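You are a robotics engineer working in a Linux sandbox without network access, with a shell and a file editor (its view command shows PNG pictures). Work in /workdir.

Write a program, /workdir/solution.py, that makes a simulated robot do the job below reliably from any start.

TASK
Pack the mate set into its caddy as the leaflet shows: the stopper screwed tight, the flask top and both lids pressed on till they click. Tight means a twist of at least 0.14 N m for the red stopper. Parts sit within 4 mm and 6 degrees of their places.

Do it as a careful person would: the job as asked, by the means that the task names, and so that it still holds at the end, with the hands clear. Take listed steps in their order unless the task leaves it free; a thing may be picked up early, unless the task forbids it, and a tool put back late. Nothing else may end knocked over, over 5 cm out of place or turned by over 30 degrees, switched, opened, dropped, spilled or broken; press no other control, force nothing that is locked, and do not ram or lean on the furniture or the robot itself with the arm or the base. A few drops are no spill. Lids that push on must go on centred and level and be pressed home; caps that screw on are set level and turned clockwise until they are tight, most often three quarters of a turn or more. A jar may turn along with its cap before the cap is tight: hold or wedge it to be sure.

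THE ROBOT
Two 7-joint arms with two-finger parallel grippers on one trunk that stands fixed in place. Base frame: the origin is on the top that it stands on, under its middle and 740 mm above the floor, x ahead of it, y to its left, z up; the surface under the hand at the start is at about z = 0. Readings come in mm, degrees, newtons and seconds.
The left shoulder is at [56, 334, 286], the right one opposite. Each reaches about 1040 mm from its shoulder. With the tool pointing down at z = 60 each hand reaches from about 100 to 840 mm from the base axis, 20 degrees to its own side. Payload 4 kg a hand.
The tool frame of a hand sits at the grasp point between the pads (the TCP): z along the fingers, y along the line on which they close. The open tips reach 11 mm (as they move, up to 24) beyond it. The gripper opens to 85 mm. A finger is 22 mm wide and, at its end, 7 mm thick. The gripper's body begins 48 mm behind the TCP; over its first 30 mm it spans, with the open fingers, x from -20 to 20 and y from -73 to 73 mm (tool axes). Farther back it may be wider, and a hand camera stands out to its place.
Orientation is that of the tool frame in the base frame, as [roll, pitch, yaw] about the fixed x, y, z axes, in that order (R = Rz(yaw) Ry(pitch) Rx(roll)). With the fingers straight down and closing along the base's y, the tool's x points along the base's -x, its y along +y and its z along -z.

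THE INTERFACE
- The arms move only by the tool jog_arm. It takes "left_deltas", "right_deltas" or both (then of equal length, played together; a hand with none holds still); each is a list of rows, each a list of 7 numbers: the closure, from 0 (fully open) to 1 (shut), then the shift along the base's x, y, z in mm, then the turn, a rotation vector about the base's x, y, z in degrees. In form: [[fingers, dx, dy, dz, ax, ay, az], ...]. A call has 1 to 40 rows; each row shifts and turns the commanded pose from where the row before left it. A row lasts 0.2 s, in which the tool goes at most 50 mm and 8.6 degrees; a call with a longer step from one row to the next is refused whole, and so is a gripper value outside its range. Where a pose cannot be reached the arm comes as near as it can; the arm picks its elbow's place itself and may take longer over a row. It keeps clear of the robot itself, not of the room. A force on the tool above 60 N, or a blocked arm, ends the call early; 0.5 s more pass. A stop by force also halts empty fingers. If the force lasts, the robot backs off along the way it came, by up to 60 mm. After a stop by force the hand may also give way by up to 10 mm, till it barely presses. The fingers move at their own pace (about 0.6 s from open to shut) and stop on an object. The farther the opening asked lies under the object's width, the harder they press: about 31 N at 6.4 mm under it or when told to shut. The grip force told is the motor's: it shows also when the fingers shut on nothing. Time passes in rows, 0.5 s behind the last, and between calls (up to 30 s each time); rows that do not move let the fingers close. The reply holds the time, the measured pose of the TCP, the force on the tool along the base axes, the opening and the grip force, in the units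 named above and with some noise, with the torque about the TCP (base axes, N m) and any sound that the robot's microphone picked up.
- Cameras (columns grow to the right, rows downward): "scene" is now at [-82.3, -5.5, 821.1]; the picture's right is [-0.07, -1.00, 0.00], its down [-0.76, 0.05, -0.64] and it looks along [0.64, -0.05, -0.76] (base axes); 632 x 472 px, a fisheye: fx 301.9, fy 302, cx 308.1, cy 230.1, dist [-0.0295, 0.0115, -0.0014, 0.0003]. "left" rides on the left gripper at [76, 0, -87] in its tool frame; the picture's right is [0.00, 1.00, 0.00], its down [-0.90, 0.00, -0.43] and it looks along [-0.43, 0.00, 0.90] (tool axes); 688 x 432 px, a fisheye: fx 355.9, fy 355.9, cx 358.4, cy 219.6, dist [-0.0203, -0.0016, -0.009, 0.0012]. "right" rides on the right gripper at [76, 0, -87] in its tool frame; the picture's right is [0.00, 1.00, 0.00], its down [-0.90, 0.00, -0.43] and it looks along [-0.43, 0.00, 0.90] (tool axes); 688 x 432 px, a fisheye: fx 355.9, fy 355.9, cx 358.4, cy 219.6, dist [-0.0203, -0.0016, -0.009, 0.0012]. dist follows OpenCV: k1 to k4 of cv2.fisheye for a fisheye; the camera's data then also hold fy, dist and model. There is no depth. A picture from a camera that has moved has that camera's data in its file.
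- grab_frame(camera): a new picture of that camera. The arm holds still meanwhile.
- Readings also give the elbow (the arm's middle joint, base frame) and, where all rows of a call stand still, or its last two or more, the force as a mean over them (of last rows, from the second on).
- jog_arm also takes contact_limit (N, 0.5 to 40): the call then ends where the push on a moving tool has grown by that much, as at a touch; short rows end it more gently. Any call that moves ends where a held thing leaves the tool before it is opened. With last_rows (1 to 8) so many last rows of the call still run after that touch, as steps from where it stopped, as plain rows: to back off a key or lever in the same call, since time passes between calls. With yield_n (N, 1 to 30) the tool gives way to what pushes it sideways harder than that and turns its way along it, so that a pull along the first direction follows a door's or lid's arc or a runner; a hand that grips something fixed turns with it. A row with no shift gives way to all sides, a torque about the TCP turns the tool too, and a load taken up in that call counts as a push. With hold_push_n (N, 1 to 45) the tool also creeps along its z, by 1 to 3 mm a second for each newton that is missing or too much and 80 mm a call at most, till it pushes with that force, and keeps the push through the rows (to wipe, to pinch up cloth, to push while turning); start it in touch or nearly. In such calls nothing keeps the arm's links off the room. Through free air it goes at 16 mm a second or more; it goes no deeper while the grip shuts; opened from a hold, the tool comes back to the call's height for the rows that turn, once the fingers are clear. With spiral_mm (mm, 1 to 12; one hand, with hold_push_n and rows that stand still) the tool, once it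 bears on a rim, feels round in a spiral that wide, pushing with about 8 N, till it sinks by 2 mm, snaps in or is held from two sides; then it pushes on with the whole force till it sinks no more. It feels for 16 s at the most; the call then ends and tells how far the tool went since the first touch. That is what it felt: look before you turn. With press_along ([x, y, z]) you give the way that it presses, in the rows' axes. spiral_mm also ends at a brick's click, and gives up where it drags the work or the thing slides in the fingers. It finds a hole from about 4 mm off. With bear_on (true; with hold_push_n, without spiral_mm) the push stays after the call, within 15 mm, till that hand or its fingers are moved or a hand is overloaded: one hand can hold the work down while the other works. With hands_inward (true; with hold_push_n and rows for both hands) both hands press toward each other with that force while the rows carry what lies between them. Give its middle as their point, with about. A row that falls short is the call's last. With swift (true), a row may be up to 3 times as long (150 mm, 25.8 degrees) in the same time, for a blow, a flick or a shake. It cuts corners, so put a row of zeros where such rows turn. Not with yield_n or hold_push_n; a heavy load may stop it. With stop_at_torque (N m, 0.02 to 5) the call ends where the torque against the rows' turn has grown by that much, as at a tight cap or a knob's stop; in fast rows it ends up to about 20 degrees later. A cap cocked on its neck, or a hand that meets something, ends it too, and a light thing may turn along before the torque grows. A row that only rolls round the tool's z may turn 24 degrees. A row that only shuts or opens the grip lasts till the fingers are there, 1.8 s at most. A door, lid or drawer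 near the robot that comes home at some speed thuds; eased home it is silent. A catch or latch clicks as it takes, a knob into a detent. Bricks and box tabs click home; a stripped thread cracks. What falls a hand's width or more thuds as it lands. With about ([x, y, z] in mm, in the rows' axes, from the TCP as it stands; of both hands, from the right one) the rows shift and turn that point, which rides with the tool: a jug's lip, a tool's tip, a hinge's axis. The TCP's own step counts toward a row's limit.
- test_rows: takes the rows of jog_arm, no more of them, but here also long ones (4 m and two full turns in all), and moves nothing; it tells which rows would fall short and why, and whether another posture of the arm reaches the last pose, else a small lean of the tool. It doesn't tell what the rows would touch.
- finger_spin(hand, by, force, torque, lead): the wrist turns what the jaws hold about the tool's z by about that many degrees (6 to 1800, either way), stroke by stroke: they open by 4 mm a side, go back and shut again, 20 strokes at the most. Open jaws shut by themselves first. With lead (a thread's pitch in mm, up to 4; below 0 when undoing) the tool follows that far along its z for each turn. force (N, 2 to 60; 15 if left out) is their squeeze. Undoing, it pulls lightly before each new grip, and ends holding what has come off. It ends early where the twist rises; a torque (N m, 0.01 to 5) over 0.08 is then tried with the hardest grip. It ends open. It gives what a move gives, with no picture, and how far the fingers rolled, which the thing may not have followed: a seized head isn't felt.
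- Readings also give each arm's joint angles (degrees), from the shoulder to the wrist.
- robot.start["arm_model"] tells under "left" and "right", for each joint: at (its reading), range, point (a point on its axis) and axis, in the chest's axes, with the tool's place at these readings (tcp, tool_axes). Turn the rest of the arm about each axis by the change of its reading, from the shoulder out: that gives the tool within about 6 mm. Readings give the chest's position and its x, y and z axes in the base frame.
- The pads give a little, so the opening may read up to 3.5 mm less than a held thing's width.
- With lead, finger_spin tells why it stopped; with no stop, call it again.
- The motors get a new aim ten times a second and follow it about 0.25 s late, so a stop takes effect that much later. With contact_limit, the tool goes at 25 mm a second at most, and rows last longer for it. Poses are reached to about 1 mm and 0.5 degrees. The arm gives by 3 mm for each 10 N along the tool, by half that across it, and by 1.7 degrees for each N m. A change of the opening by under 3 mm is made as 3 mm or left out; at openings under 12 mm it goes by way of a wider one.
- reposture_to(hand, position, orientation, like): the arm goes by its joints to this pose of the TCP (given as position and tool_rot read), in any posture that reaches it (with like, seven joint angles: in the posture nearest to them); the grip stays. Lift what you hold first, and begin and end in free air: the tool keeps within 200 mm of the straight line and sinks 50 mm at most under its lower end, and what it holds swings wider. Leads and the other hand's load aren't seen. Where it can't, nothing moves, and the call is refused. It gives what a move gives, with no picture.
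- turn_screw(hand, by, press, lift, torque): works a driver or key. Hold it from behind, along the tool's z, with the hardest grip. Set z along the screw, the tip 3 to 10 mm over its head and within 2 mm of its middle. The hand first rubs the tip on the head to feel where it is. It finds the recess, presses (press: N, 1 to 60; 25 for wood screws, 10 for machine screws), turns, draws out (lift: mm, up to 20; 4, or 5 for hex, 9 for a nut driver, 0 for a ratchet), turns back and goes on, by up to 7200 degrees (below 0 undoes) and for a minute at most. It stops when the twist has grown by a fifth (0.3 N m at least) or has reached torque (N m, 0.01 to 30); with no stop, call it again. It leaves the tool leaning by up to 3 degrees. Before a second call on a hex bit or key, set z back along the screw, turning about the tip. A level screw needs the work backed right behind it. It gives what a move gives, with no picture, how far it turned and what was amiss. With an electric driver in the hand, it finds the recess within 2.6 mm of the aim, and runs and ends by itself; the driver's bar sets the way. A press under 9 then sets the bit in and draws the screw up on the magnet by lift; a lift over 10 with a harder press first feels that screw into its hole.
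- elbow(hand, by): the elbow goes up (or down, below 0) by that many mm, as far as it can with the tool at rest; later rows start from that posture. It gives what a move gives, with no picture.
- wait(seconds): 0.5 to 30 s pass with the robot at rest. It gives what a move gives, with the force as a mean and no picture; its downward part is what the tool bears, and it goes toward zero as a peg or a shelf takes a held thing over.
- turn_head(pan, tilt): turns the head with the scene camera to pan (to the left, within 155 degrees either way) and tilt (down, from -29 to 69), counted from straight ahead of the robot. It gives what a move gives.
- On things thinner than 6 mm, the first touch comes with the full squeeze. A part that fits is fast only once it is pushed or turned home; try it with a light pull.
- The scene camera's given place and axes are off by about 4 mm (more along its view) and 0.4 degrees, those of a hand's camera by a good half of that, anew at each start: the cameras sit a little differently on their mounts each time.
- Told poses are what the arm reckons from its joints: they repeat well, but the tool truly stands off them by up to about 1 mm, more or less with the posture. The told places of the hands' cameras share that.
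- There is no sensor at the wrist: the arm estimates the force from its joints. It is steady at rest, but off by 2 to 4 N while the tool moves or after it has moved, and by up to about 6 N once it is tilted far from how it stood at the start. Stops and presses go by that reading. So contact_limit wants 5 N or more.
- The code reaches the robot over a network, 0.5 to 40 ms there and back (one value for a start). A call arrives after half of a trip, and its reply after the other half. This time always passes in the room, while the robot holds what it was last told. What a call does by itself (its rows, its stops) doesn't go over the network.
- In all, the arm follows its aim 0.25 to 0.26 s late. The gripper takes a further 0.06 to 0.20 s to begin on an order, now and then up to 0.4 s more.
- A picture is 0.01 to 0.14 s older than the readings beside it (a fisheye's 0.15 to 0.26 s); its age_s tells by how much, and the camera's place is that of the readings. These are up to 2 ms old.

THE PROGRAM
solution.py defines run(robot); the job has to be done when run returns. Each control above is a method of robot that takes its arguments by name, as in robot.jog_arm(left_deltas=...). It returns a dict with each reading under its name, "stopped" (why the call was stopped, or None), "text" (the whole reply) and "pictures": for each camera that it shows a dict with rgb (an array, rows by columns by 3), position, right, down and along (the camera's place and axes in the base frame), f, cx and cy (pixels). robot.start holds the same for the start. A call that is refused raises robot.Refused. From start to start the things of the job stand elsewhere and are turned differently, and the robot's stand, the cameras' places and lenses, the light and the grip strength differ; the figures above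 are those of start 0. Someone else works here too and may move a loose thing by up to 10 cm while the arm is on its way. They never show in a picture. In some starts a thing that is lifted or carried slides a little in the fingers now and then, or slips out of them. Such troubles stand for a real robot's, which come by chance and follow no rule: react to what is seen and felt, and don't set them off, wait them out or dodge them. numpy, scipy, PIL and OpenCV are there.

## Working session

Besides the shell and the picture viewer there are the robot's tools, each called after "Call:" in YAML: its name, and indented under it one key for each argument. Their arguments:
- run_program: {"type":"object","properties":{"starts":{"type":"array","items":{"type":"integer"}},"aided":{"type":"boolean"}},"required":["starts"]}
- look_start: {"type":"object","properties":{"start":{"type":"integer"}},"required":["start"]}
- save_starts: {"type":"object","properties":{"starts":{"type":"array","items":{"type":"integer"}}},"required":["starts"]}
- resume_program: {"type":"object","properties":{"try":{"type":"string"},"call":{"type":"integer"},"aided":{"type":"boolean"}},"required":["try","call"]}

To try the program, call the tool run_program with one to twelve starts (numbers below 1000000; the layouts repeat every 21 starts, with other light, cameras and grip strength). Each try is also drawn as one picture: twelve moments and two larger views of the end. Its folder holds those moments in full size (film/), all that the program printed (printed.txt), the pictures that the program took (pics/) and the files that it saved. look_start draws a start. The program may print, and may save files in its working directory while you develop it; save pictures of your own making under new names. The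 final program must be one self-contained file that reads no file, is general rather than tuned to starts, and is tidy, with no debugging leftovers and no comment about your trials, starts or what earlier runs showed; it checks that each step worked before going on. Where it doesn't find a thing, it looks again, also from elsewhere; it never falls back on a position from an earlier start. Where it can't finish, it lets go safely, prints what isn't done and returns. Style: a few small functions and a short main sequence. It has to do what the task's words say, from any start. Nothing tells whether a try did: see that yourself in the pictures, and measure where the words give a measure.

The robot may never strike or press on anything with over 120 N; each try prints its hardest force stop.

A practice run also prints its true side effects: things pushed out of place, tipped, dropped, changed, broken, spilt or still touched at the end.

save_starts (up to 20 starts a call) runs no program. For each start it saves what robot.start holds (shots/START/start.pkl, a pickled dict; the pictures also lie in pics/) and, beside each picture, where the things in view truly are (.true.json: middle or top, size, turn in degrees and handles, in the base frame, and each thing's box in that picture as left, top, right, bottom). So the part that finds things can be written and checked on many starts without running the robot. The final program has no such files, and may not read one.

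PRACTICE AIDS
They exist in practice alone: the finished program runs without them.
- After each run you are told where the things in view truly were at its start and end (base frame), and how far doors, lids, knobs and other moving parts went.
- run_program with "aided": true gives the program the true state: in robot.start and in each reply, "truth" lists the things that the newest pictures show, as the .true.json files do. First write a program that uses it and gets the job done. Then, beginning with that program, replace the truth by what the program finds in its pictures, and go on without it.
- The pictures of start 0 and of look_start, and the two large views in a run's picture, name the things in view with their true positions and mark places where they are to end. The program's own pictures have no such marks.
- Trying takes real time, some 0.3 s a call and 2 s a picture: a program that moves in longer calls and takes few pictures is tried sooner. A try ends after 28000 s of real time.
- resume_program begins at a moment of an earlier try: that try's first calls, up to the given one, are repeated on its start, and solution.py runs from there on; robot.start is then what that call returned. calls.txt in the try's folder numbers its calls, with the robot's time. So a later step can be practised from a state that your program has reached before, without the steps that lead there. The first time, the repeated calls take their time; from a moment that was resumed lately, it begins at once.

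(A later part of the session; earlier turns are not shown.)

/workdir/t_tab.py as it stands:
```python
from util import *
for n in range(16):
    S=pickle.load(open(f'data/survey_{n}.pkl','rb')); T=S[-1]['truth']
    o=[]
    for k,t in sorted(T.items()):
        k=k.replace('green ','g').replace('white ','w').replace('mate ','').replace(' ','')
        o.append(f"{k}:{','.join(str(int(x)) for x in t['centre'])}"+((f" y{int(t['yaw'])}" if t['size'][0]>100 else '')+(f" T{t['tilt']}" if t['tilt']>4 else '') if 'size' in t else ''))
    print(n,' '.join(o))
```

```bash
cd /workdir; cat devwrap.py ds.py ed.py lg.sh ev.sh keep.sh par.sh; df -h /workdir | tail -1; ls runs keep
```

```text
# ======== development wrapper (not part of the program)
import pickle, sys, time, traceback
np.set_printoptions(precision=1, suppress=True, linewidth=220)
_N={'flask':'blue flask','stopper':'red stopper','flask top':'flask top','green tin':'green yerba tin','white tin':'white sugar tin','green lid':'green tin lid','white lid':'white tin lid','gourd':'small gourd','straw':'metal straw','brush':'straw brush','caddy':'mate caddy','leaflet':'mate set leaflet'}
_S=dict(truth={},clock=0,calls=[],f=None,n=0,pics=0,cell=None,cpu=0.0)
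def _log(*a):
    if _S['f']: print(f"{_S['n']:4d} {_S['clock']:6.1f}",*a,file=_S['f'],flush=True)
def _stack():
    f=sys._getframe(2); o=[]
    while f:
        if f.f_code.co_name not in('do','jog','call','persist','run','_run','wrapped','<module>','<genexpr>','<listcomp>','<lambda>'): o.append(f.f_code.co_name)
        if f.f_code.co_name=='_run': break
        f=f.f_back
    return '>'.join(o[::-1][-4:])
class _Spy:
    def __init__(s,robot): s.robot,s.start,s.Refused=robot,robot.start,robot.Refused
    def __getattr__(s,name):
        def call(**kw):
            _S['n']+=1
            if _S['clock']>1900: raise RuntimeError('too long')
            try: r=getattr(s.robot,name)(**kw)
            except s.Refused as e:
                _S['calls'].append((name,kw,str(e))); _log(name,_stack(),'REFUSED',str(e)[:300]); raise
            keep={k:v for k,v in r.items() if k!='pictures'}
            keep['pictures']={k:dict(p,rgb=_S['pics']+i) for i,(k,p) in enumerate((r.get('pictures') or {}).items())}; _S['pics']+=len(keep['pictures'])
            _S['calls'].append((name,kw,keep)); _S['clock']=r.get('clock',_S['clock'])
            if r.get('pictures'): _S['truth'].update({t['name']:t for t in r.get('truth') or []})
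            side=kw.get('hand') or ('left' if 'left_deltas' in kw else 'right' if 'right_deltas' in kw else None)
            t=f"{side[0]} p{np.array(r[side+'_position'])} F{np.array(r[side+'_wrist_force'])} w{r[side+'_width']}" if side else kw.get('camera','')
            if name=='reposture_to': t+=f" q{np.round(r[side+'_joint angles']).astype(int)}"
            _log(name[:6],_stack(),t,*(['STOP',str(r['stopped'])[:260]] if r.get('stopped') else []),*(['HEARD',r['heard']] if r.get('heard') else []))
            if name=='finger_spin' or 'spiral_mm' in kw: _log('TEXT',r['text'][:200],'...',r['text'][-500:].replace('\n',' '))
            return r
        return call
def _vs(thing,place):
    t=_S['truth'].get(_N[thing.name]); m=apply(place,[UP*thing.height/2])[0]; s=f"{m} T{angle(place[:3,2],UP):.0f}"
    return s+(f" err{m-t['centre']} t{t['tilt']}" if t else '')
_O={}
def _wrap(name,tell):
    inner=_O[name]=globals()[name]
    def wrapped(*a,**k):
        t0=time.process_time(); r=inner(*a,**k); s=tell(r,*a,**k)
        if s: _log(f'  {name}',s,f'({time.process_time()-t0:.1f}s)')
        return r
    globals()[name]=wrapped
def _caller(): return sys._getframe(3).f_code.co_name
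_wrap('fit',lambda r,th,p,v,*a,**k: None if _caller() in('identify','measure_grip') else f"{th.name} v{len(v)} share {r[1]:.2f} {_vs(th,r[0])}"+(f" mount {r[2][:3,3]} {Rotation.from_matrix(r[2][:3,:3]).as_rotvec(degrees=True).round(2).tolist()}" if k.get('mount_give') else ''))
_wrap('search',lambda r,th,v,*a: f"{th.name} v{len(v)} {np.round(r[1],2).tolist()} {_vs(th,r[0][0])}")
_wrap('identify',lambda r,c,th,v,**k: f"{th.name} {_vs(th,th.place)} share {_O['fit'](th,th.place,v,(1,1,1,1,1,1),c.solids(th),**k)[1]:.2f} like {evidence(th,th.place[None],v)[0]:.2f}"+(f" mount {r[:3,3]} {Rotation.from_matrix(r[:3,:3]).as_rotvec(degrees=True).round(2).tolist()}" if k else ''))
_wrap('sits',lambda r,c,th,v: f"{th.name} {r} like {evidence(th,th.place[None],v)[0]:.2f} off {(np.linalg.inv(seat_of(c,th).place)@th.place)[:3,3]}" if hasattr(v[0],'free') else None)
def _world(r,c):
    if 'logname' not in _S: pickle.dump(dict(bare=c.bare,table=c.table.place,clutter=[(s.place,s.half) for s in c.clutter],places={t.name:t.place for t in c.things()}),open('world.pkl','wb'))
    return ' '.join(f"clutter {s.place[:2,3]} {s.half}" for s in c.clutter)+f" table {c.table.place[:2,3]}"
_wrap('survey',_world)
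_wrap('measure_grip',lambda r,arm,v,g: f"{arm.load.name} share {r:.2f} grip {arm.grip[:3,3]} was {g[:3,3]} tilted {angle(arm.grip[:3,2],g[:3,2]):.1f} {_vs(arm.load,v.tool@arm.grip)}")
_wrap('plan_move',lambda r,c,p,*a: f"{p.name} "+(f"{r[0].side} {r[1].kind[1:]} h{r[1].tool[2,3]:.0f} cost {r[1].cost:.1f} {'SPARE '+str(r[2].place[:3,3]) if r[2].host is None else ''}" if r else 'NONE'))
_wrap('plan_screwing',lambda r,c: f"turner {r[0].side} {r[2].kind[1:]} h{r[2].tool[2,3]:.0f}" if r else 'NONE')
def _setback(self,*a): Exception.__init__(self,*a); _log('SETBACK',*a)
Setback.__init__=_setback
_run0=run
TRIES=4
def _run(robot):
    _S['f']=open(_S.get('logname','log.txt'),'w'); t0=time.time()
    import threading, os
    def bark():
        _log('WATCHDOG'); print('WATCHDOG',flush=True); pickle.dump((start,_S['calls']),open('calls.pkl','wb')); os._exit(3)
    dog=threading.Timer(6000,bark); dog.daemon=True; dog.start(); cv2.setNumThreads(1)
    try:
        import ctypes
            for n in ('openblas_set_num_threads','openblas_set_num_threads64_','scipy_openblas_set_num_threads64_'):
                with suppress(AttributeError): getattr(ctypes.CDLL(l),n)(1)
    except Exception: pass
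    start={k:v for k,v in robot.start.items() if k!='pictures'}
    try: _run0(_Spy(robot))
    except Exception: _log(traceback.format_exc()); print(traceback.format_exc()[-700:])
    finally:
        if 'logname' not in _S: pickle.dump((start,_S['calls']),open('calls.pkl','wb'))
        print(f"clock {_S['clock']:.0f} real {time.time()-t0:.0f} cpu {time.process_time():.0f} calls {_S['n']} pics {_S['pics']} MB {__import__('resource').getrusage(0).ru_maxrss//1024}"); dog.cancel()
run=_run
# recorded runs as data: Run(name).views(a,b) for calls a..b
exec(open('/workdir/lib.py').read())
import re,os,copy
class _R:
    Refused=Exception
class Run:
    def __init__(s,name):
        s.name=name; s.start,s.C=pickle.load(open(f'/workdir/runs/{name}/calls.pkl','rb')); s.log=open(f'/workdir/runs/{name}/log.txt').read().split('\n')
        s.files=[f for f in sorted(glob.glob(f'/workdir/keep/{name}/*.png'),key=lambda f:int(os.path.basename(f).split('_')[0])) if '/000_' not in f]
        s.ctx={}; s.mounts=[]
        for l in s.log:
            m=re.match(r' *(\d+) +[\d.]+ grab_f (\S*) (\w+)',l)
            if m: s.ctx[int(m[1])]=m[2]; side=m[3]
            m=re.match(r' *(\d+) .*identify caddy.*mount \[([^]]*)\] (\[[^]]*\])',l)
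            if m: s.mounts.append((int(m[1]),side,pose(np.array(m[2].split(),float),Rotation.from_rotvec(eval(m[3]),degrees=True).as_matrix())))
        s.pics=list(s.ctx); s.surveyed=next((int(l.split()[0]) for l in s.log if re.match(r' *\d+ +[\d.]+ +survey ',l)),None)
    def events(s,pat): return [(int(l.split()[0]),l) for l in s.log if re.search(pat,l)]
    def reply(s,i): return next(r for n,k,r in s.C[:i][::-1] if isinstance(r,dict) and 'clock' in r)
    def truth(s,i):
        T={t['name']:t for t in s.start.get('truth',[])}
        for n,k,r in s.C[:i]:
            if n=='grab_frame': T.update({t['name']:t for t in r.get('truth',[])})
        return {k:T[v] for k,v in NAMES.items() if v in T}
    def cell(s,i=None,world=True):
        r=_R(); r.start=s.start; c=Cell(r)
        if i: c.reply=s.reply(i)
        if world:
            W=pickle.load(open(f'/workdir/runs/{s.name}/world.pkl','rb')); c.table=Solid(W['table'],TABLE); c.bare=W['bare']; c.clutter=[Solid(p,h) for p,h in W['clutter']]
            T=s.truth(max(i or 0,s.surveyed))
            for t in (c.leaflet,c.caddy,*c.parts.values()):
                t.place=W['places'].get(t.name); u=T.get(t.name)
                if u and not isinstance(t,Part): t.place=pose(np.array(u['centre'])*(1,1,0))@turn(2,u['yaw'])
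                elif u and (u['tilt']<4 or t.place is None or norm(t.middle-u['centre'])>20): t.place=pose(np.array(u['centre'])-UP*t.height/2)
        return c
    def view(s,i,calibrated=False):
        n,k,r=s.C[i-1]; side=k['camera']; p=dict(r['pictures'][side]); p['rgb']=cv2.imread(s.files[p['rgb']])[...,::-1].copy()
        c=s.cell(i,False); axes=Rotation.from_matrix(np.c_[p['right'],p['down'],p['along']]).as_matrix()
        if side=='scene': v=View(p,pose(p['position'],axes),c.robot_balls())
        else:
            tool=pose(c.reply[side+'_position'],axes@CAMERA[:3,:3].T); mount=CAMERA
            for j,sd,m in s.mounts:
                if sd==side and (j<i or calibrated): mount=mount@m
            v=View(p,tool@mount,c.robot_balls(),tool)
        v.call,v.side=i,side; return v
    def views(s,a,b,**k): return [s.view(i,**k) for i in s.pics if a<=i<=b]
def draw(v,items=(),scale=1,label=None):
    im=cv2.resize(v.rgb,None,fx=scale,fy=scale,interpolation=cv2.INTER_CUBIC if scale>1 else cv2.INTER_AREA)
    for th,place,col in items:
        pts=apply(place,th.outline(apply(np.linalg.inv(place),[v.place[:3,3]])[0])[0]); pts=pts[v.local(pts)[:,2]>0]
        for x,y in ((v.project(pts)+.5)*scale).astype(int):
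            if 0<=x<im.shape[1] and 0<=y<im.shape[0]: im[y,x]=col
    cv2.putText(im,str(label or v.call),(4,14),0,.5,(255,255,0),1); return im
if __name__=='__main__':
    R=Run(sys.argv[1]); V=R.views(int(sys.argv[2]),int(sys.argv[3])); sc=float(sys.argv[4]) if len(sys.argv)>4 else .5
    save('a',tile([draw(v,scale=sc) for v in V],max(1,int(2.1/sc))))
def sub(f,a,b):
    f=f if '.' in f else __import__('glob').glob(f'/workdir/src/{f}_*.py')[0]
    s=open(f).read(); assert s.count(a)==1,(f,a,s.count(a)); open(f,'w').write(s.replace(a,b))
def redo(f,name,new):
    """replaces a whole function or method"""
    import re
    f=__import__('glob').glob(f'/workdir/src/{f}_*.py')[0]; L=open(f).read().split('\n')
    hit=[i for i,l in enumerate(L) if re.match(rf' *(def|class) {name}\b',l)]; assert len(hit)==1,(name,hit)
    i=hit[0]; ind=len(L[i])-len(L[i].lstrip()); j=i+1
    while j<len(L) and (not L[j].strip() or len(L[j])-len(L[j].lstrip())>ind): j+=1
    while not L[j-1].strip(): j-=1
    if new.strip(): L[i:j]=new.strip('\n').split('\n')
    else: L[i:j+2-(ind>0)]=[]
    open(f,'w').write('\n'.join(L))
#!/bin/bash
# lg.sh RUN [from [to]] : compact log
awk -v a=${2:-0} -v b=${3:-99999} '$1>=a && $1<=b' runs/$1/log.txt | grep -v -E "^ *[0-9]+ +[0-9.]+ (wait|grab_f)" | sed -E 's/ +/ /g; s/\[ /[/g' | uniq -c | sed -E 's/^ +1 +//' | cut -c1-${W:-220}
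#!/bin/bash
# ev.sh RUN [from [to]] : events only
./lg.sh "$@" | grep -v -E "^ *([0-9]+ +)?[0-9]+ [0-9.]+ (repost|jog_ar|turn_h)" | sed -E 's/np.int64//g; s/\([0-9.]+s\)//'
#!/bin/bash
# keeps the pictures of a batch out of runs/ (they vanish there at a restart)
for d in runs/$1_start*; do n=$(basename $d); mkdir -p keep/$n; cp -l $d/pics/*.png keep/$n/ 2>/dev/null; done
#!/bin/bash
# par.sh script "args1" "args2"
export OMP_NUM_THREADS=1 OPENBLAS_NUM_THREADS=1 OPENCV_FOR_THREADS_NUM=1
python3 $1 $2 > /tmp/a 2>&1 & python3 $1 $3 > /tmp/b 2>&1; wait; cat /tmp/a /tmp/b
/dev/vda        252G  2.4G   79G   3% /
keep:
020_start0
020_start1
020_start13
020_start15
020_start2
020_start3
020_start4
020_start9

runs:
002_start0
003_start0
004_start0
005_start9
007_start4
008_start4
009_start4
010_start4
011_start4
012_start4
013_start4
014_start4
015_start4
016_start4
017_start1
017_start10
017_start2
017_start5
018_start0
018_start11
018_start12
018_start13
018_start14
018_start15
018_start3
018_start4
018_start6
018_start7
018_start8
018_start9
019_start13
019_start14
019_start4
020_start0
020_start1
020_start13
020_start15
020_start2
020_start3
020_start4
020_start9
sim
sim0
sim1
sim10
sim11
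sim12
sim13
sim14
sim15
sim2
sim3
sim4
sim5
sim6
sim7
sim8
sim9
```

```bash
cd /workdir && cat t_wb.py; cat lib.py; ls data | head -50; ./ev.sh 020_start2 | head -120
```

```text
exec(open('ds.py').read())
np.set_printoptions(precision=2)
for n in sys.argv[1:]:
    R=Run(n); c=R.cell(); cells=FLOOR_PLAN[c.bare>25][::7]; out={}
    for i in R.pics[:40]:
        v=R.view(i); v.mask(c.things()); px=v.project(cells); ok=(v.look_up(0,px)[1]>0)&(v.local(cells)[:,2]>0)
        if ok.sum()<60: continue
        col=v.sample(v.rgb,px[ok]).astype(float); good=col.max(1)<250
        if good.sum()<40: continue
        m=np.median(col[good]/col[good][:,1:2],0); out.setdefault(v.side,[]).append((m[0],m[2],np.median(col[:,1]),good.mean()))
    print(n,*[f"{k}: r/g b/g {np.mean(o,0)[:2]} sd {np.std(o,0)[:2]} G {np.min(o,0)[2]:.0f}-{np.max(o,0)[2]:.0f} ok {np.min(o,0)[3]:.1f} |" for k,o in sorted(out.items())])
# loads the solution's sources for offline tests
import glob,pickle,sys,time,json
for _f in sorted(glob.glob('/workdir/src/*.py')): exec(compile(open(_f).read(),_f,'exec'))
np.set_printoptions(precision=1,suppress=True,linewidth=200)
NAMES={'flask':'blue flask','stopper':'red stopper','flask top':'flask top','green tin':'green yerba tin','white tin':'white sugar tin','green lid':'green tin lid','white lid':'white tin lid','gourd':'small gourd','straw':'metal straw','brush':'straw brush','caddy':'mate caddy','leaflet':'mate set leaflet'}
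def tile(ims,cols):
    h=max(i.shape[0] for i in ims); w=max(i.shape[1] for i in ims)
    W=np.zeros((h*((len(ims)+cols-1)//cols),w*cols,3),np.uint8)
    for k,i in enumerate(ims): W[h*(k//cols):h*(k//cols)+i.shape[0],w*(k%cols):w*(k%cols)+i.shape[1]]=i
    return W
def save(f,im): cv2.imwrite('/workdir/v/'+f+'.png',np.ascontiguousarray(im[...,::-1]))
def load(n):
    S=pickle.load(open(f'/workdir/data/survey_{n}.pkl','rb'))
    for s in S: s['pic']['rgb']=cv2.imdecode(s['pic']['rgb'],1)
    return S
col.pkl
e15.pkl
e16.pkl
e16b.pkl
e8.pkl
geo4.pkl
survey_0.pkl
survey_1.pkl
survey_10.pkl
survey_11.pkl
survey_12.pkl
survey_13.pkl
survey_14.pkl
survey_15.pkl
survey_2.pkl
survey_3.pkl
survey_4.pkl
survey_5.pkl
survey_6.pkl
survey_7.pkl
survey_8.pkl
survey_9.pkl
world_0.pkl
world_1.pkl
world_10.pkl
world_11.pkl
world_12.pkl
world_13.pkl
world_14.pkl
world_15.pkl
world_2.pkl
world_3.pkl
world_4.pkl
world_5.pkl
world_6.pkl
world_7.pkl
world_8.pkl
world_9.pkl
33 48.5 search leaflet v5 [0.45, 0.38, 0.36, 0.34] [412.2 -86.5 132.5] T0 err[-0.8 -0.5 -0.5] t0 
56 90.9 search leaflet v9 [0.52, 0.42, 0.4, 0.37] [410. -86.2 132.5] T0 err[-3. -0.2 -0.5] t0 
56 90.9 search caddy v9 [0.68, 0.5, 0.42, 0.41] [518.7 239.4 23. ] T0 err[-1.3 0.4 0. ] t0 
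56 90.9 search stopper v9 [0.7, 0.57, 0.55, 0.5] [742.6 253.1 17.7] T9 err[1.6 1.1 -5.3] t0 
56 90.9 search green lid v9 [0.73, 0.6, 0.39, 0.37] [242.1 271.8 23.7] T9 err[1.1 0.8 1.7] t0 
56 90.9 search flask v9 [0.5, 0.36, 0.35, 0.35] [816.1 188.3 89. ] T8 err[4.1 8.3 -2. ] t0 
56 90.9 search green tin v9 [0.59, 0.4, 0.4, 0.4] [287.6 184.5 58.2] T1 err[0.6 1.5 0.2] t0 
56 90.9 search gourd v9 [0.72, 0.6, 0.51, 0.47] [652.6 72.9 30.9] T97 err[0.6 -1.1 -0.1] t98 
56 90.9 search white lid v9 [0.69, 0.57, 0.5, 0.49] [324.5 266.3 24. ] T4 err[1.5 -0.7 2. ] t0 
56 90.9 search white tin v9 [0.72, 0.66, 0.52, 0.39] [77.5 186.9 24.8] T91 err[1.5 0.9 2.8] t90 
56 90.9 search flask top v9 [0.55, 0.48, 0.47, 0.47] [953.5 285.7 35.1] T2 err[1.5 0.7 4.1] t10 
56 90.9 search brush v9 [0.63, 0.42, 0.41, 0.41] [204.3 116. 84. ] T2 err[2.3 3. 1. ] t3 
56 90.9 search straw v9 [0.49, 0.31, 0.3, 0.3] [258.6 108.9 88.5] T1 err[-0.4 3.9 -3.5] t0 
56 90.9 survey clutter [1053.3 48.6] [74.6 29.2 45. ] clutter [1037.3 41.5] [54. 24.5 115. ] clutter [229.5 112.7] [52. 14. 38.] table [540. 4.] 
70 124.0 search caddy v3 [0.56, 0.41, 0.34, 0.33] [519.1 236.2 23. ] T0 err[-0.9 -2.8 0. ] t0 
70 124.0 identify caddy [520. 238.3 22.6] T0 err[-0. -0.7 -0.4] t0 share 0.96 like 0.57 mount [-0.9 2.1 -1. ] [-0.01, -0.09, 0.07] 
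88 160.2 search caddy v3 [0.65, 0.41, 0.39, 0.36] [521. 237.7 23. ] T0 err[1. -1.3 0. ] t0 
88 160.2 identify caddy [521.1 237.6 22.6] T0 err[1.1 -1.4 -0.4] t0 share 0.99 like 0.64 mount [0.7 -0.2 1.2] [0.04, 0.02, 0.36] 
88 160.2 plan_move flask left ((50), (180)) h81 cost 2.3 
101 190.3 search flask v2 [0.38, 0.28, 0.28, 0.28] [810.9 174.5 91.7] T4 err[-1.1 -5.5 0.7] t0 
101 190.3 SETBACK the flask isn't where it was
109 200.3 search flask v2 [0.51, 0.42, 0.4, 0.37] [823.6 169.2 85.7] T6 err[11.6 -10.8 -5.3] t0 
109 200.3 plan_move flask left ((50), (180)) h78 cost 2.3 
117 209.8 search flask v2 [0.41, 0.29, 0.28, 0.28] [813. 178.8 87.4] T1 err[1. -1.2 -3.6] t0 
117 209.8 identify flask [812. 179.7 90.6] T0 err[0. -0.3 -0.4] t0 share 0.86 like 0.44 
117 209.8 plan_move flask left ((50), (180)) h78 cost 2.3 
125 222.1 fit flask v3 share 0.84 [812. 179.6 90.8] T0 err[-0. -0.4 -0.2] t0 
131 230.4 measure_grip flask share 0.91 grip [54.1 0.1 55.4] was [54.8 0. 54.9] tilted 1.0 [812.3 180.3 141.9] T1 err[0.3 0.3 0.9] t0 
139 240.1 measure_grip flask share 0.89 grip [54.5 0. 54.5] was [54.1 0.1 55.4] tilted 0.8 [444.4 313.6 162.8] T1 err[0.4 0.6 0.8] t1 
139 240.1 fit caddy v1 share 0.97 [520. 238. 22.7] T0 err[0. -1. -0.3] t0 
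142 243.1 measure_grip flask share 0.88 grip [54.7 0. 54.3] was [54.1 0.1 55.4] tilted 1.0 [441.7 314.1 136. ] T1 err[0.7 0.1 -0. ] t1 
142 243.1 fit caddy v2 share 0.95 [520.1 238.1 22.8] T0 err[0.1 -0.9 -0.2] t0 
148 252.0 fit caddy v1 share 0.96 [520.1 238.1 23. ] T0 err[0.1 -0.9 0. ] t0 
148 252.0 fit flask v1 share 0.88 [441.8 312.5 94.9] T0 err[-0.2 -0.5 -0.1] t0 
148 252.0 sits flask True like 0.40 off [0.6 -1.9 0.7] 
148 252.0 plan_move stopper left ((0), (0)) h40 cost 2.3 
156 266.9 search stopper v2 [0.69, 0.47, 0.46, 0.36] [741.6 251.7 20.6] T9 err[0.6 -0.3 -2.4] t0 
156 266.9 identify stopper [740.9 252. 20.8] T0 err[-0.1 -0. -2.2] t0 share 0.82 like 0.71 
156 266.9 plan_move stopper left ((0), (0)) h38 cost 2.2 
160 271.7 fit stopper v3 share 0.79 [740.6 252.1 20.7] T2 err[-0.4 0.1 -2.3] t0 
166 280.0 measure_grip stopper share 0.84 grip [-0.3 0.2 38.6] was [-0.1 0. 38.2] tilted 2.6 [740.9 252.9 70.5] T3 err[-0.1 0.9 -2.5] t0 
174 289.7 measure_grip stopper share 0.77 grip [-0.1 0.1 38.1] was [-0.3 0.2 38.6] tilted 0.1 [442. 313. 227.2] T1 err[-0. -0. -1.8] t3 
174 289.7 fit caddy v1 share 0.99 [519.9 238.2 22.3] T0 err[-0.1 -0.8 -0.7] t0 
174 289.7 fit flask v1 share 0.91 [441.9 312.6 94.7] T0 err[-0.1 -0.4 -0.3] t0 
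177 292.3 measure_grip stopper share 0.80 grip [0.1 0.2 37.9] was [-0.3 0.2 38.6] tilted 0.1 [441.5 313.2 200.1] T1 err[0.5 0.2 -1.9] t3 
177 292.3 fit caddy v2 share 0.98 [520. 238.3 22.4] T0 err[0. -0.7 -0.6] t0 
177 292.3 fit flask v2 share 0.87 [441.9 312.7 95. ] T0 err[-0.1 -0.3 0. ] t0 
183 299.5 fit caddy v1 share 0.98 [520.2 238.3 22.1] T0 err[0.2 -0.7 -0.9] t0 
183 299.5 fit stopper v1 share 0.85 [442.5 313.6 186.6] T1 err[-0.5 0.6 -2.4] t0 
183 299.5 sits stopper True like 0.61 off [-0.1 0.7 -1. ] 
183 299.5 plan_screwing turner left ((55), (180)) h77 
198 325.8 fit caddy v1 share 0.93 [521.3 237.6 22.5] T0 err[1.3 -1.4 -0.5] t0 
198 325.8 fit flask v1 share 0.92 [444.3 312.7 94.9] T0 err[1.3 -0.3 -0.1] t0 
207 339.3 fit stopper v1 share 0.91 [442.6 314.1 186.9] T1 err[-0.4 0.1 -2.1] t0 
210 409.9 finger pack>screw l p[442.4 313.1 202. ] F[-0.5 0.1 -2.4] w51.9
210 409.9 TEXT clock: 409.9
211 434.3 finger pack>screw l p[442. 312.5 201.1] F[1.5 1.9 -1.4] w53.2 STOP the twist at the wrist rose to the torque asked for
211 434.3 TEXT clock: 434.3
218 446.2 plan_move flask top left ((50), (180)) h45 cost 2.1 
238 490.7 search flask top v2 [0.42, 0.35, 0.32, 0.32] [954. 286. 30.5] T0 err[2. 1. -0.5] t10 
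238 490.7 identify flask top [952.7 284.9 31.4] T10 err[0.7 -0.1 0.4] t10 share 0.87 like 0.46 
238 490.7 plan_move flask top left ((50), (180)) h45 cost 2.1 
242 499.6 fit flask top v3 share 0.87 [952.7 284.9 31.5] T10 err[0.7 -0.1 0.5] t10 
248 508.0 measure_grip flask top share 0.89 grip [29.7 0.1 34.9] was [29.7 0. 35.2] tilted 0.1 [953.1 284.9 81.5] T10 err[0.1 -0.1 0.5] t10 
256 519.4 measure_grip flask top share 0.94 grip [29.7 0.1 34.9] was [29.7 0.1 34.9] tilted 0.1 [444.2 312.6 257.3] T1 err[0.2 0.6 0.3] t1 
256 519.4 fit caddy v1 share 0.99 [520.9 237.6 22.5] T0 err[0.9 -1.4 -0.5] t0 
256 519.4 fit flask v1 share 0.82 [443.5 313.5 94.6] T0 err[1.5 -0.5 -0.4] t0 
259 522.3 measure_grip flask top share 0.94 grip [29.9 0.1 34.8] was [29.7 0.1 34.9] tilted 0.0 [442.2 313.5 229.4] T0 err[0.2 0.5 0.4] t0 
259 522.3 fit caddy v2 share 0.98 [520.7 237.4 22.5] T0 err[0.7 -1.6 -0.5] t0 
259 522.3 fit flask v2 share 0.83 [443.5 313.4 94.5] T1 err[1.5 -0.6 -0.5] t0 
265 531.5 fit caddy v1 share 0.97 [520.7 237.1 22.7] T0 err[0.7 -1.9 -0.3] t0 
265 531.5 fit flask top v1 share 0.91 [442.7 312.6 179.9] T0 err[0.7 -0.4 -0.1] t0 
265 531.5 sits flask top True like 0.38 off [0.1 -0.7 0.3] 
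274 545.6 plan_move white tin left ((50), (180)) h73 cost 2.9 
284 567.0 search white tin v2 [0.61, 0.55, 0.38, 0.35] [75.2 186.2 23. ] T92 err[-0.8 0.2 1. ] t90 
284 567.0 identify white tin [75.4 186.4 22.5] T90 err[-0.6 0.4 0.5] t90 share 0.84 like 0.62 
284 567.0 plan_move white tin left ((50), (180)) h73 cost 2.9 
288 589.3 SETBACK the left arm finds no way
288 589.3 plan_move white tin right ((62), (180)) h69 cost 3.8 
305 634.0 search white tin v2 [0.66, 0.58, 0.42, 0.4] [77.1 185.6 22.3] T90 err[1.1 -0.4 0.3] t90 
305 634.0 identify white tin [76.9 186.3 21.9] T90 err[0.9 0.3 -0.1] t90 share 0.84 like 0.67 
305 634.0 plan_move white tin right ((62), (180)) h69 cost 3.8 
306 643.1 SETBACK the right arm finds no way
306 643.1 plan_move white tin left ((37), (180)) h65 cost 2.0 
328 695.3 search white tin v2 [0.61, 0.53, 0.41, 0.4] [75.6 187.2 22.7] T92 err[-0.4 1.2 0.7] t90 
328 695.3 identify white tin [75.6 186.5 22.3] T89 err[-0.4 0.5 0.3] t90 share 0.82 like 0.62 
328 695.3 plan_move white tin left ((37), (180)) h75 cost 2.6 
329 703.0 SETBACK the left arm finds no way
329 703.0 plan_move white tin left ((37), (0)) h75 cost 3.8 
340 730.6 search white tin v2 [0.61, 0.55, 0.37, 0.37] [76. 186.5 22.8] T91 err[0. 0.5 0.8] t90 
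340 730.6 identify white tin [75.6 186. 22.4] T91 err[-0.4 -0. 0.4] t90 share 0.84 like 0.61 
340 730.6 plan_move white tin left ((37), (0)) h65 cost 3.2 
341 741.1 SETBACK the left arm finds no way
```

```bash
cd /workdir && sed -i "1s/.*/exec(open('ds.py').read().split('if __name__')[0])/" t_wb.py && ./par.sh t_wb.py "020_start0 020_start1 020_start2 020_start3" "020_start4 020_start9 020_start13 020_start15"; ./lg.sh 020_start2 274 345 | grep -v -E "search|identify"
```

```text
020_start0 left: r/g b/g [0.95 0.79] sd [0.02 0.01] G 172-223 ok 0.8 | right: r/g b/g [0.97 0.78] sd [0.01 0.01] G 172-241 ok 0.7 | scene: r/g b/g [0.96 0.79] sd [0. 0.] G 165-165 ok 1.0 |
020_start1 left: r/g b/g [0.92 0.8 ] sd [0.02 0.03] G 130-188 ok 1.0 | right: r/g b/g [0.97 0.78] sd [0.01 0.02] G 175-234 ok 0.8 | scene: r/g b/g [0.96 0.75] sd [0. 0.] G 152-152 ok 1.0 |
020_start2 left: r/g b/g [0.98 0.82] sd [0.01 0.01] G 152-253 ok 0.3 | right: r/g b/g [0.97 0.82] sd [0.01 0.02] G 139-243 ok 0.8 | scene: r/g b/g [0.97 0.85] sd [0. 0.] G 225-225 ok 1.0 |
020_start3 left: r/g b/g [0.94 0.78] sd [0.03 0.01] G 175-214 ok 0.9 | right: r/g b/g [0.92 0.78] sd [0.02 0.01] G 167-240 ok 0.6 | scene: r/g b/g [0.96 0.76] sd [0. 0.] G 183-183 ok 1.0 |
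020_start4 left: r/g b/g [0.92 0.81] sd [0.01 0.03] G 136-191 ok 1.0 | right: r/g b/g [0.87 0.84] sd [0.01 0.02] G 152-210 ok 0.9 | scene: r/g b/g [0.9 0.8] sd [0. 0.] G 173-173 ok 1.0 |
020_start9 left: r/g b/g [1.05 0.71] sd [0.01 0.01] G 196-246 ok 0.3 | right: r/g b/g [0.9  0.79] sd [0.01 0.  ] G 181-253 ok 0.4 | scene: r/g b/g [0.92 0.8 ] sd [0. 0.] G 219-219 ok 1.0 |
020_start13 left: r/g b/g [0.93 0.8 ] sd [0.   0.01] G 149-202 ok 0.9 | right: r/g b/g [0.91 0.77] sd [0.   0.01] G 173-179 ok 1.0 | scene: r/g b/g [0.93 0.78] sd [0. 0.] G 169-169 ok 1.0 |
020_start15 left: r/g b/g [0.93 0.77] sd [0.01 0.02] G 171-209 ok 1.0 | right: r/g b/g [0.91 0.78] sd [0.01 0.02] G 159-212 ok 0.8 | scene: r/g b/g [0.93 0.77] sd [0. 0.] G 195-195 ok 1.0 |
274 545.6 jog_ar pack>press>slide l p[442.5 312.6 293.5] F[-0.4 -1.3 -0.3] w0.0
274 545.6 plan_move white tin left (np.int64(50), np.int64(180)) h73 cost 2.9 (5.1s)
275 552.4 jog_ar move>inspect>look_round>fingers l p[442.4 312.7 293.2] F[-0.4 -1.3 -0.5] w85.3
276 554.1 repost look_round>look_at>go>travel l p[341.6 248.8 272.6] F[1.1 -0.1 1.1] w85.3 q[13 9 -2 104 -1 78 -19]
277 555.7 repost look_round>look_at>go>travel l p[242.4 184.3 228. ] F[0.8 0.9 0.9] w85.3 q[33 14 -2 112 -3 78 -13]
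278 557.5 repost look_round>look_at>go>travel l p[143.3 121.3 158.2] F[0.2 2.2 0.5] w85.3 q[57 28 -1 113 -7 73 -9]
281 562.3 repost look_round>look_at>go>travel l p[123.9 140.1 194.8] F[-0.4 1.5 -1.2] w85.3 q[58 16 -2 120 -7 72 48]
282 566.0 repost look_round>look_at>go>travel l p[104.3 160. 130.2] F[2.6 1. 1.5] w85.3 q[62 16 -2 134 -8 50 107]
284 567.0 plan_move white tin left (np.int64(50), np.int64(180)) h73 cost 2.9 (4.6s)
285 574.1 jog_ar move>pick>reach_for>fingers l p[104.3 160. 130.2] F[1.4 0.3 -0.7] w62.4
286 577.3 repost pick>reach_for>go>travel l p[104.7 160.2 230.1] F[0.7 0.4 -0.9] w62.4 q[61 3 -3 124 -7 73 104]
287 589.3 repost pick>reach_for>go>travel l p[30.4 147.9 752.3] F[1. 0.4 -2.3] w62.4 q[1 29 161 101 92 117 43]
288 589.3 reposture_to pick>reach_for>go>travel REFUSED it found no way there; nothing moved
288 589.3 SETBACK the left arm finds no way
288 589.3 plan_move white tin right (np.int64(62), np.int64(180)) h69 cost 3.8 (8.3s)
289 599.9 repost inspect>look_round>park>travel l p[-131.8 288. 686.9] F[2.1 -1.4 1.5] w62.4 q[-13 23 129 101 73 107 43]
290 602.1 repost inspect>look_round>park>travel l p[-204.1 440.4 549.2] F[2. 0.3 0.8] w62.4 q[-23 15 97 101 55 100 43]
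291 604.3 repost inspect>look_round>park>travel l p[-145.6 572.1 413.2] F[-0.2 0.7 1.6] w62.4 q[-36 8 63 100 37 92 42]
292 606.7 repost inspect>look_round>park>travel l p[187. 521.7 448.9] F[1.3 1.1 -0.4] w62.4 q[-4 -3 35 86 14 112 8]
293 609.7 repost inspect>look_round>park>travel l p[225.5 615.4 372.9] F[2. 0.7 0. ] w62.4 q[-53 -5 6 100 1 75 42]
294 611.4 jog_ar move>inspect>look_round>fingers r p[225.9 -615.5 373.3] F[0.6 0. 0.2] w85.3
295 613.8 repost look_round>look_at>go>travel r p[418.1 -466.1 399.7] F[-0.2 -0.2 -1.7] w85.3 q[-23 2 4 88 -7 80 59]
296 616.1 repost look_round>look_at>go>travel r p[472.3 -211.4 340.3] F[0. -1.7 -0.8] w85.3 q[6 9 -2 92 -12 70 64]
297 618.4 repost look_round>look_at>go>travel r p[351.9 33.4 277.1] F[1.2 -1.1 -1. ] w85.3 q[41 16 1 96 -19 60 70]
298 620.6 repost look_round>look_at>go>travel r p[102.6 159. 128.5] F[1.1 -0.6 -0.8] w85.3 q[73 31 -1 106 -29 37 83]
301 625.7 repost look_round>look_at>go>travel r p[102.3 158.4 152.9] F[0.4 -0.3 -0.7] w85.3 q[72 28 -2 104 -26 40 20]
302 629.4 repost look_round>look_at>go>travel r p[102.5 158.9 153.5] F[0.9 -1.4 -0.1] w85.3 q[74 28 -1 104 -27 41 -40]
303 633.0 repost look_round>look_at>go>travel r p[102.6 159.5 128.1] F[1.1 -0.3 0.2] w85.3 q[74 31 0 106 -30 37 -96]
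305 634.0 plan_move white tin right (np.int64(62), np.int64(180)) h69 cost 3.8 (6.6s)
306 643.1 jog_ar move>pick>reach_for>fingers r p[102.7 159.5 128.3] F[1. -0.3 0.1] w62.0
306 643.1 SETBACK the right arm finds no way
306 643.1 plan_move white tin left (np.int64(37), np.int64(180)) h65 cost 2.0 (7.6s)
307 653.4 repost inspect>look_round>park>travel r p[102.5 159.5 209.5] F[0.7 -0.6 -1.1] w62.0 q[75 23 1 100 -24 49 -104]
308 655.6 repost inspect>look_round>park>travel r p[352.2 33. 277.6] F[-0.2 0.1 -1.8] w62.0 q[41 16 1 96 -19 60 -102]
309 658.5 repost inspect>look_round>park>travel r p[472.3 -211.6 340.6] F[-0.2 -0.4 -1.6] w62.0 q[7 9 0 92 -13 70 -100]
310 661.5 repost inspect>look_round>park>travel r p[418.3 -465.9 398.7] F[0.8 0.1 -1.8] w62.0 q[-16 2 11 89 -7 80 -97]
311 664.1 repost inspect>look_round>park>travel r p[226.2 -615.2 452.5] F[0.5 -0.9 -0.6] w62.0 q[-58 -5 2 85 0 89 -96]
312 665.5 repost inspect>look_round>park>travel r p[226.6 -614.8 372.5] F[-0.6 -0.2 -0.2] w62.0 q[-57 -5 2 100 0 75 -96]
313 666.9 jog_ar move>inspect>look_round>fingers l p[225.5 615.3 372.9] F[2. 0.5 -0.1] w85.3
314 668.2 repost look_round>look_at>go>travel l p[225.5 614.8 422.8] F[-0.9 0.2 -0.3] w85.3 q[-53 -5 6 91 1 84 42]
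315 670.6 repost look_round>look_at>go>travel l p[205.1 491. 367.8] F[-0.1 1.6 0.5] w85.3 q[-43 -12 5 106 0 88 76]
316 672.7 repost look_round>look_at>go>travel l p[184.1 367.5 313.3] F[0.1 -0.3 -0.5] w85.3 q[-12 -15 3 119 1 88 90]
317 675.2 repost look_round>look_at>go>travel l p[163.7 243.9 259.5] F[0.7 1.6 0. ] w85.3 q[23 -2 -6 123 -5 82 93]
318 677.3 repost look_round>look_at>go>travel l p[142.5 120.3 204.6] F[0.9 1.5 -0.9] w85.3 q[58 23 0 110 -8 81 111]
319 678.5 repost look_round>look_at>go>travel l p[142.5 120.4 154.5] F[0.5 1.5 -0.1] w85.3 q[56 29 -3 113 -7 72 110]
322 681.1 repost look_round>look_at>go>travel l p[143.4 120.1 234.8] F[0.4 1.5 -1.1] w85.3 q[55 20 -4 107 -7 86 108]
323 685.0 repost look_round>look_at>go>travel l p[152.1 142.1 235. ] F[0.8 0.2 -0.7] w85.3 q[46 17 -2 112 -10 84 46]
324 688.9 repost look_round>look_at>go>travel l p[160.7 164.1 234.7] F[0.8 -0.8 0.1] w85.3 q[38 15 1 116 -13 82 -17]
325 692.7 repost look_round>look_at>go>travel l p[170.6 186.1 234.7] F[2.3 1.7 0.2] w85.3 q[27 12 1 120 -15 81 -80]
326 694.3 repost look_round>look_at>go>travel l p[170.3 186.6 154.5] F[1.3 0.7 0.8] w85.3 q[27 22 1 126 -16 65 -75]
328 695.3 plan_move white tin left (np.int64(37), np.int64(180)) h75 cost 2.6 (5.2s)
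329 703.0 jog_ar move>pick>reach_for>fingers l p[170.3 186.5 154.8] F[1.2 0.6 0.6] w62.4
329 703.0 SETBACK the left arm finds no way
329 703.0 plan_move white tin left (np.int64(37), np.int64(0)) h75 cost 3.8 (7.5s)
330 713.6 jog_ar move>inspect>look_round>fingers l p[170.3 186.5 154.8] F[1.3 0.5 0.7] w85.3
331 715.0 repost look_round>look_at>go>travel l p[170.2 186.3 205.1] F[-0.3 -0.7 -0.4] w85.3 q[27 15 1 123 -15 75 -78]
332 717.4 repost look_round>look_at>go>travel l p[155.5 154. 204.5] F[0.2 0.6 0.6] w85.3 q[42 19 -1 117 -12 78 -45]
333 719.8 repost look_round>look_at>go>travel l p[141.7 120.2 204.9] F[0.7 2.8 -0.2] w85.3 q[57 23 -2 110 -7 81 -10]
334 721.0 repost look_round>look_at>go>travel l p[141.4 120.4 155.3] F[0. 0.7 -0.1] w85.3 q[56 28 -2 113 -7 73 -9]
337 725.8 repost look_round>look_at>go>travel l p[122.3 140.2 191.5] F[0.7 -0.4 -0.6] w85.3 q[60 16 -2 120 -7 71 48]
338 729.5 repost look_round>look_at>go>travel l p[102.8 159.6 127.5] F[1.2 -0.3 1. ] w85.3 q[62 16 -2 134 -8 49 107]
340 730.6 plan_move white tin left (np.int64(37), np.int64(0)) h65 cost 3.2 (8.0s)
341 741.1 jog_ar move>pick>reach_for>fingers l p[102.9 159.4 127.6] F[1. -0.5 1. ] w62.4
341 741.1 SETBACK the left arm finds no way
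342 744.1 repost park>travel l p[102.4 159.8 207.8] F[-0.5 0.9 -2.5] w62.4 q[61 5 -3 126 -7 68 104]
343 746.2 repost park>travel l p[238. 179.6 251.1] F[1.2 -0.7 -0.5] w62.4 q[33 3 0 116 -6 73 106]
344 748.3 repost park>travel l p[339.1 299.7 307.8] F[-0.1 0.6 -0.9] w62.4 q[17 0 15 107 -4 78 106]
345 751.1 repost park>travel l p[339.4 472.7 376.7] F[0.8 0.3 -0.2] w62.4 q[-17 -2 11 96 -1 84 106]
```

```bash
cd /workdir && cat sim.py t_dbg.py fake.py; python3 t_tab.py
```

```text
# kinematic dry run of the whole program on saved worlds, with perfect sight: finds crashes and planning dead ends
import sys,os
exec(open('/workdir/lib.py').read())
class Refused(Exception): pass
class Sim:
    Refused=Refused
    def __init__(s,n):
        s.start=pickle.load(open(f'/workdir/shots/{n}/start.pkl','rb')); s.r={k:v for k,v in s.start.items() if k not in('pictures','truth')}; s.r['stopped']=None; s.r['text']=''
        s.L={k:Linkage(s.start,k) for k in('left','right')}; s.hold={}; s.short=0
    def tool(s,h): return pose(s.r[h+'_position'],Rotation.from_euler('xyz',s.r[h+'_tool_rot'],degrees=True).as_matrix())
    def set(s,h,t,q): s.r.update({h+'_position':t[:3,3].tolist(),h+'_tool_rot':Rotation.from_matrix(t[:3,:3]).as_euler('xyz',degrees=True).tolist(),h+'_joint angles':list(q)})
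    def out(s,dt,**k): s.r['clock']+=dt; return dict(s.r,**k)
    def reposture_to(s,hand,position,orientation,like):
        d=np.abs(np.array(like)-s.r[hand+'_joint angles']).max(); s.set(hand,pose(position,Rotation.from_euler('xyz',orientation,degrees=True).as_matrix()),like); return s.out(1+d/18)
    def jog_arm(s,left_deltas=None,right_deltas=None,**k):
        h='left' if left_deltas else 'right'; rows=np.array(left_deltas or right_deltas); t=s.tool(h); q=np.array(s.r[h+'_joint angles'])
        assert len(rows)<=40 and norm(rows[:,1:4]).max()<=50 and norm(rows[:,4:]).max()<=8.6
        t=pose(t[:3,3]+rows[:,1:4].sum(0),Rotation.from_rotvec(rows[:,4:].sum(0),degrees=True).as_matrix()@t[:3,:3])
        if sys._getframe(1).f_code.co_name=='call' and 'contact_limit' in k and k['contact_limit']!=12: t=shifted(t,UP*(15 if k['contact_limit']==6 else 8))
        q2=s.L[h].solve(t,q[2],np.sign(q[5]))
        if s.L[h].slack(q2)<0 or np.abs(q2-q).max()>100: _log('OUT OF REACH',q,q2); s.short+=1; q2=q
        s.set(h,t,q2); s.r[h+'_width']=max(85*(1-rows[-1,0]),s.hold.get(h,0) if rows[-1,0]==1 else 0)
        if rows[-1,0]<1: s.hold.pop(h,0)
        return s.out(.5+.2*len(rows),heard='snap' if 'press' in _stack2() else None)
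    def wait(s,seconds): return s.out(1)
    def turn_head(s,**k): return s.out(1)
    def finger_spin(s,hand,**k): s.r[hand+'_width']=44; return s.out(90,stopped='torque asked')
    def grab_frame(s,camera):
        p=dict(s.start['pictures'][camera])
        if camera!='scene': c=s.tool(camera)@CAMERA; p.update(position=c[:3,3],right=c[:3,0],down=c[:3,1],along=c[:3,2])
        else: p.update(position=np.array([-90.4,0,810.8]),right=np.array([0,-1.,0]),down=np.array([-.847,0,-.5316]),along=np.array([.5316,0,-.847]))
        return dict(pictures={camera:p},stopped=None)
def _stack2():
    f=sys._getframe(); o=[]
    while f: o.append(f.f_code.co_name); f=f.f_back
    return o
W={}
def search(th,v,region,known): return W['places'][th.name][None],np.array([.7])
def fit(th,place,v,give,solids=(),frame=None,mount_give=0.0): return place,.9,np.eye(4)
def evidence(th,places,v): return np.full(len(places),.7)
def identify(c,th,v,mount_give=0):
    for x in v: x.mask([])
    return np.eye(4)
def find_table(v): return Solid(W['table'],TABLE)
def find_clutter(c,v): return [Solid(p,h) for p,h in W['clutter']]
def paint_plan(*a): return (W['bare']>0)*1.0
View.maps=np.zeros((16,472,688),np.uint8)
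_rf=reach_for
def reach_for(arm,part,grasp,*a):
    f=arm.fingers
    def g(w):
        if w==0: sim.hold[arm.side]=grasp.width
        return f(w)
    arm.fingers=g
    try: return _rf(arm,part,grasp,*a)
    finally: del arm.fingers
exec(open('devwrap.py').read())
if __name__=='__main__':
    os.makedirs('runs/sim',exist_ok=True)
    for n in map(int,sys.argv[1:]):
        W.update(pickle.load(open(f'data/world_{n}.pkl','rb'))); sim=Sim(n); os.makedirs(f'runs/sim{n}',exist_ok=True)
        _S.update(logname=f'runs/sim{n}/log.txt',n=0,pics=0,calls=[],clock=0); print('==',n); run(sim); print('short',sim.short,flush=True) if sim.short else 0
import sys
src=open('sim.py').read().split("if __name__")[0]; exec(src)
_go=Arm.go
def go(self,paths,costs,keep_off=()):
    try: return _go(self,paths,costs,keep_off)
    except Setback:
        usable=np.flatnonzero(np.isfinite(costs)); joints,effort=self.postures(paths[usable],self.obstacles()); total=costs[usable]+effort
        print(self.side,'here',self.joints.round(),'room',self.room(self.joints[None]),'load',self.load and self.load.name,'usable',len(usable),np.isfinite(total).sum())
        for b in np.argsort(total)[:3]:
            if np.isfinite(total[b]):
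                q=joints[b,0]; print('  goal',q.round(),paths[usable[b],0,:3,3],f'cost {total[b]:.1f} room',self.room(q[None]),'limb',self.limb_room(q[None],self.obstacles()))
                print('   plain',self.room(np.linspace(self.joints,q,14)).round())
        raise
Arm.go=go
for n in map(int,sys.argv[1:]):
    W.update(pickle.load(open(f'data/world_{n}.pkl','rb'))); sim=Sim(n); _S.update(logname=f'runs/sim{n}/log.txt',n=0,pics=0,calls=[],clock=0); print('==',n); run(sim)
# kinematic stand-in for the robot: checks planning offline
import pickle, numpy as np
from scipy.spatial.transform import Rotation
class Refused(Exception): pass
class Fake:
    Refused=Refused
    def __init__(s,n,g):
        s.start=s.r=pickle.load(open(f'/workdir/shots/{n}/start.pkl','rb')); s.g=g; s.calls=0
    def reposture_to(s,hand,position,orientation,like):
        s.calls+=1; s.r[hand+'_position']=position; s.r[hand+'_tool_rot']=orientation; s.r[hand+'_joint angles']=like; return s.r
    def width(s,hand,w): s.r[hand+'_width']=min(85,w)
    def jump(s,arm,tool):
        q=arm.solve(tool,arm.joints[2],np.sign(arm.joints[5])); s.calls-=1
        s.reposture_to(arm.side,tool[:3,3],Rotation.from_matrix(tool[:3,:3]).as_euler('xyz',degrees=True),q)
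    def wait(s,**k): return s.rTraceback (most recent call last):
  File "/workdir/t_tab.py", line 1, in <module>
    from util import *
ModuleNotFoundError: No module named 'util'
```

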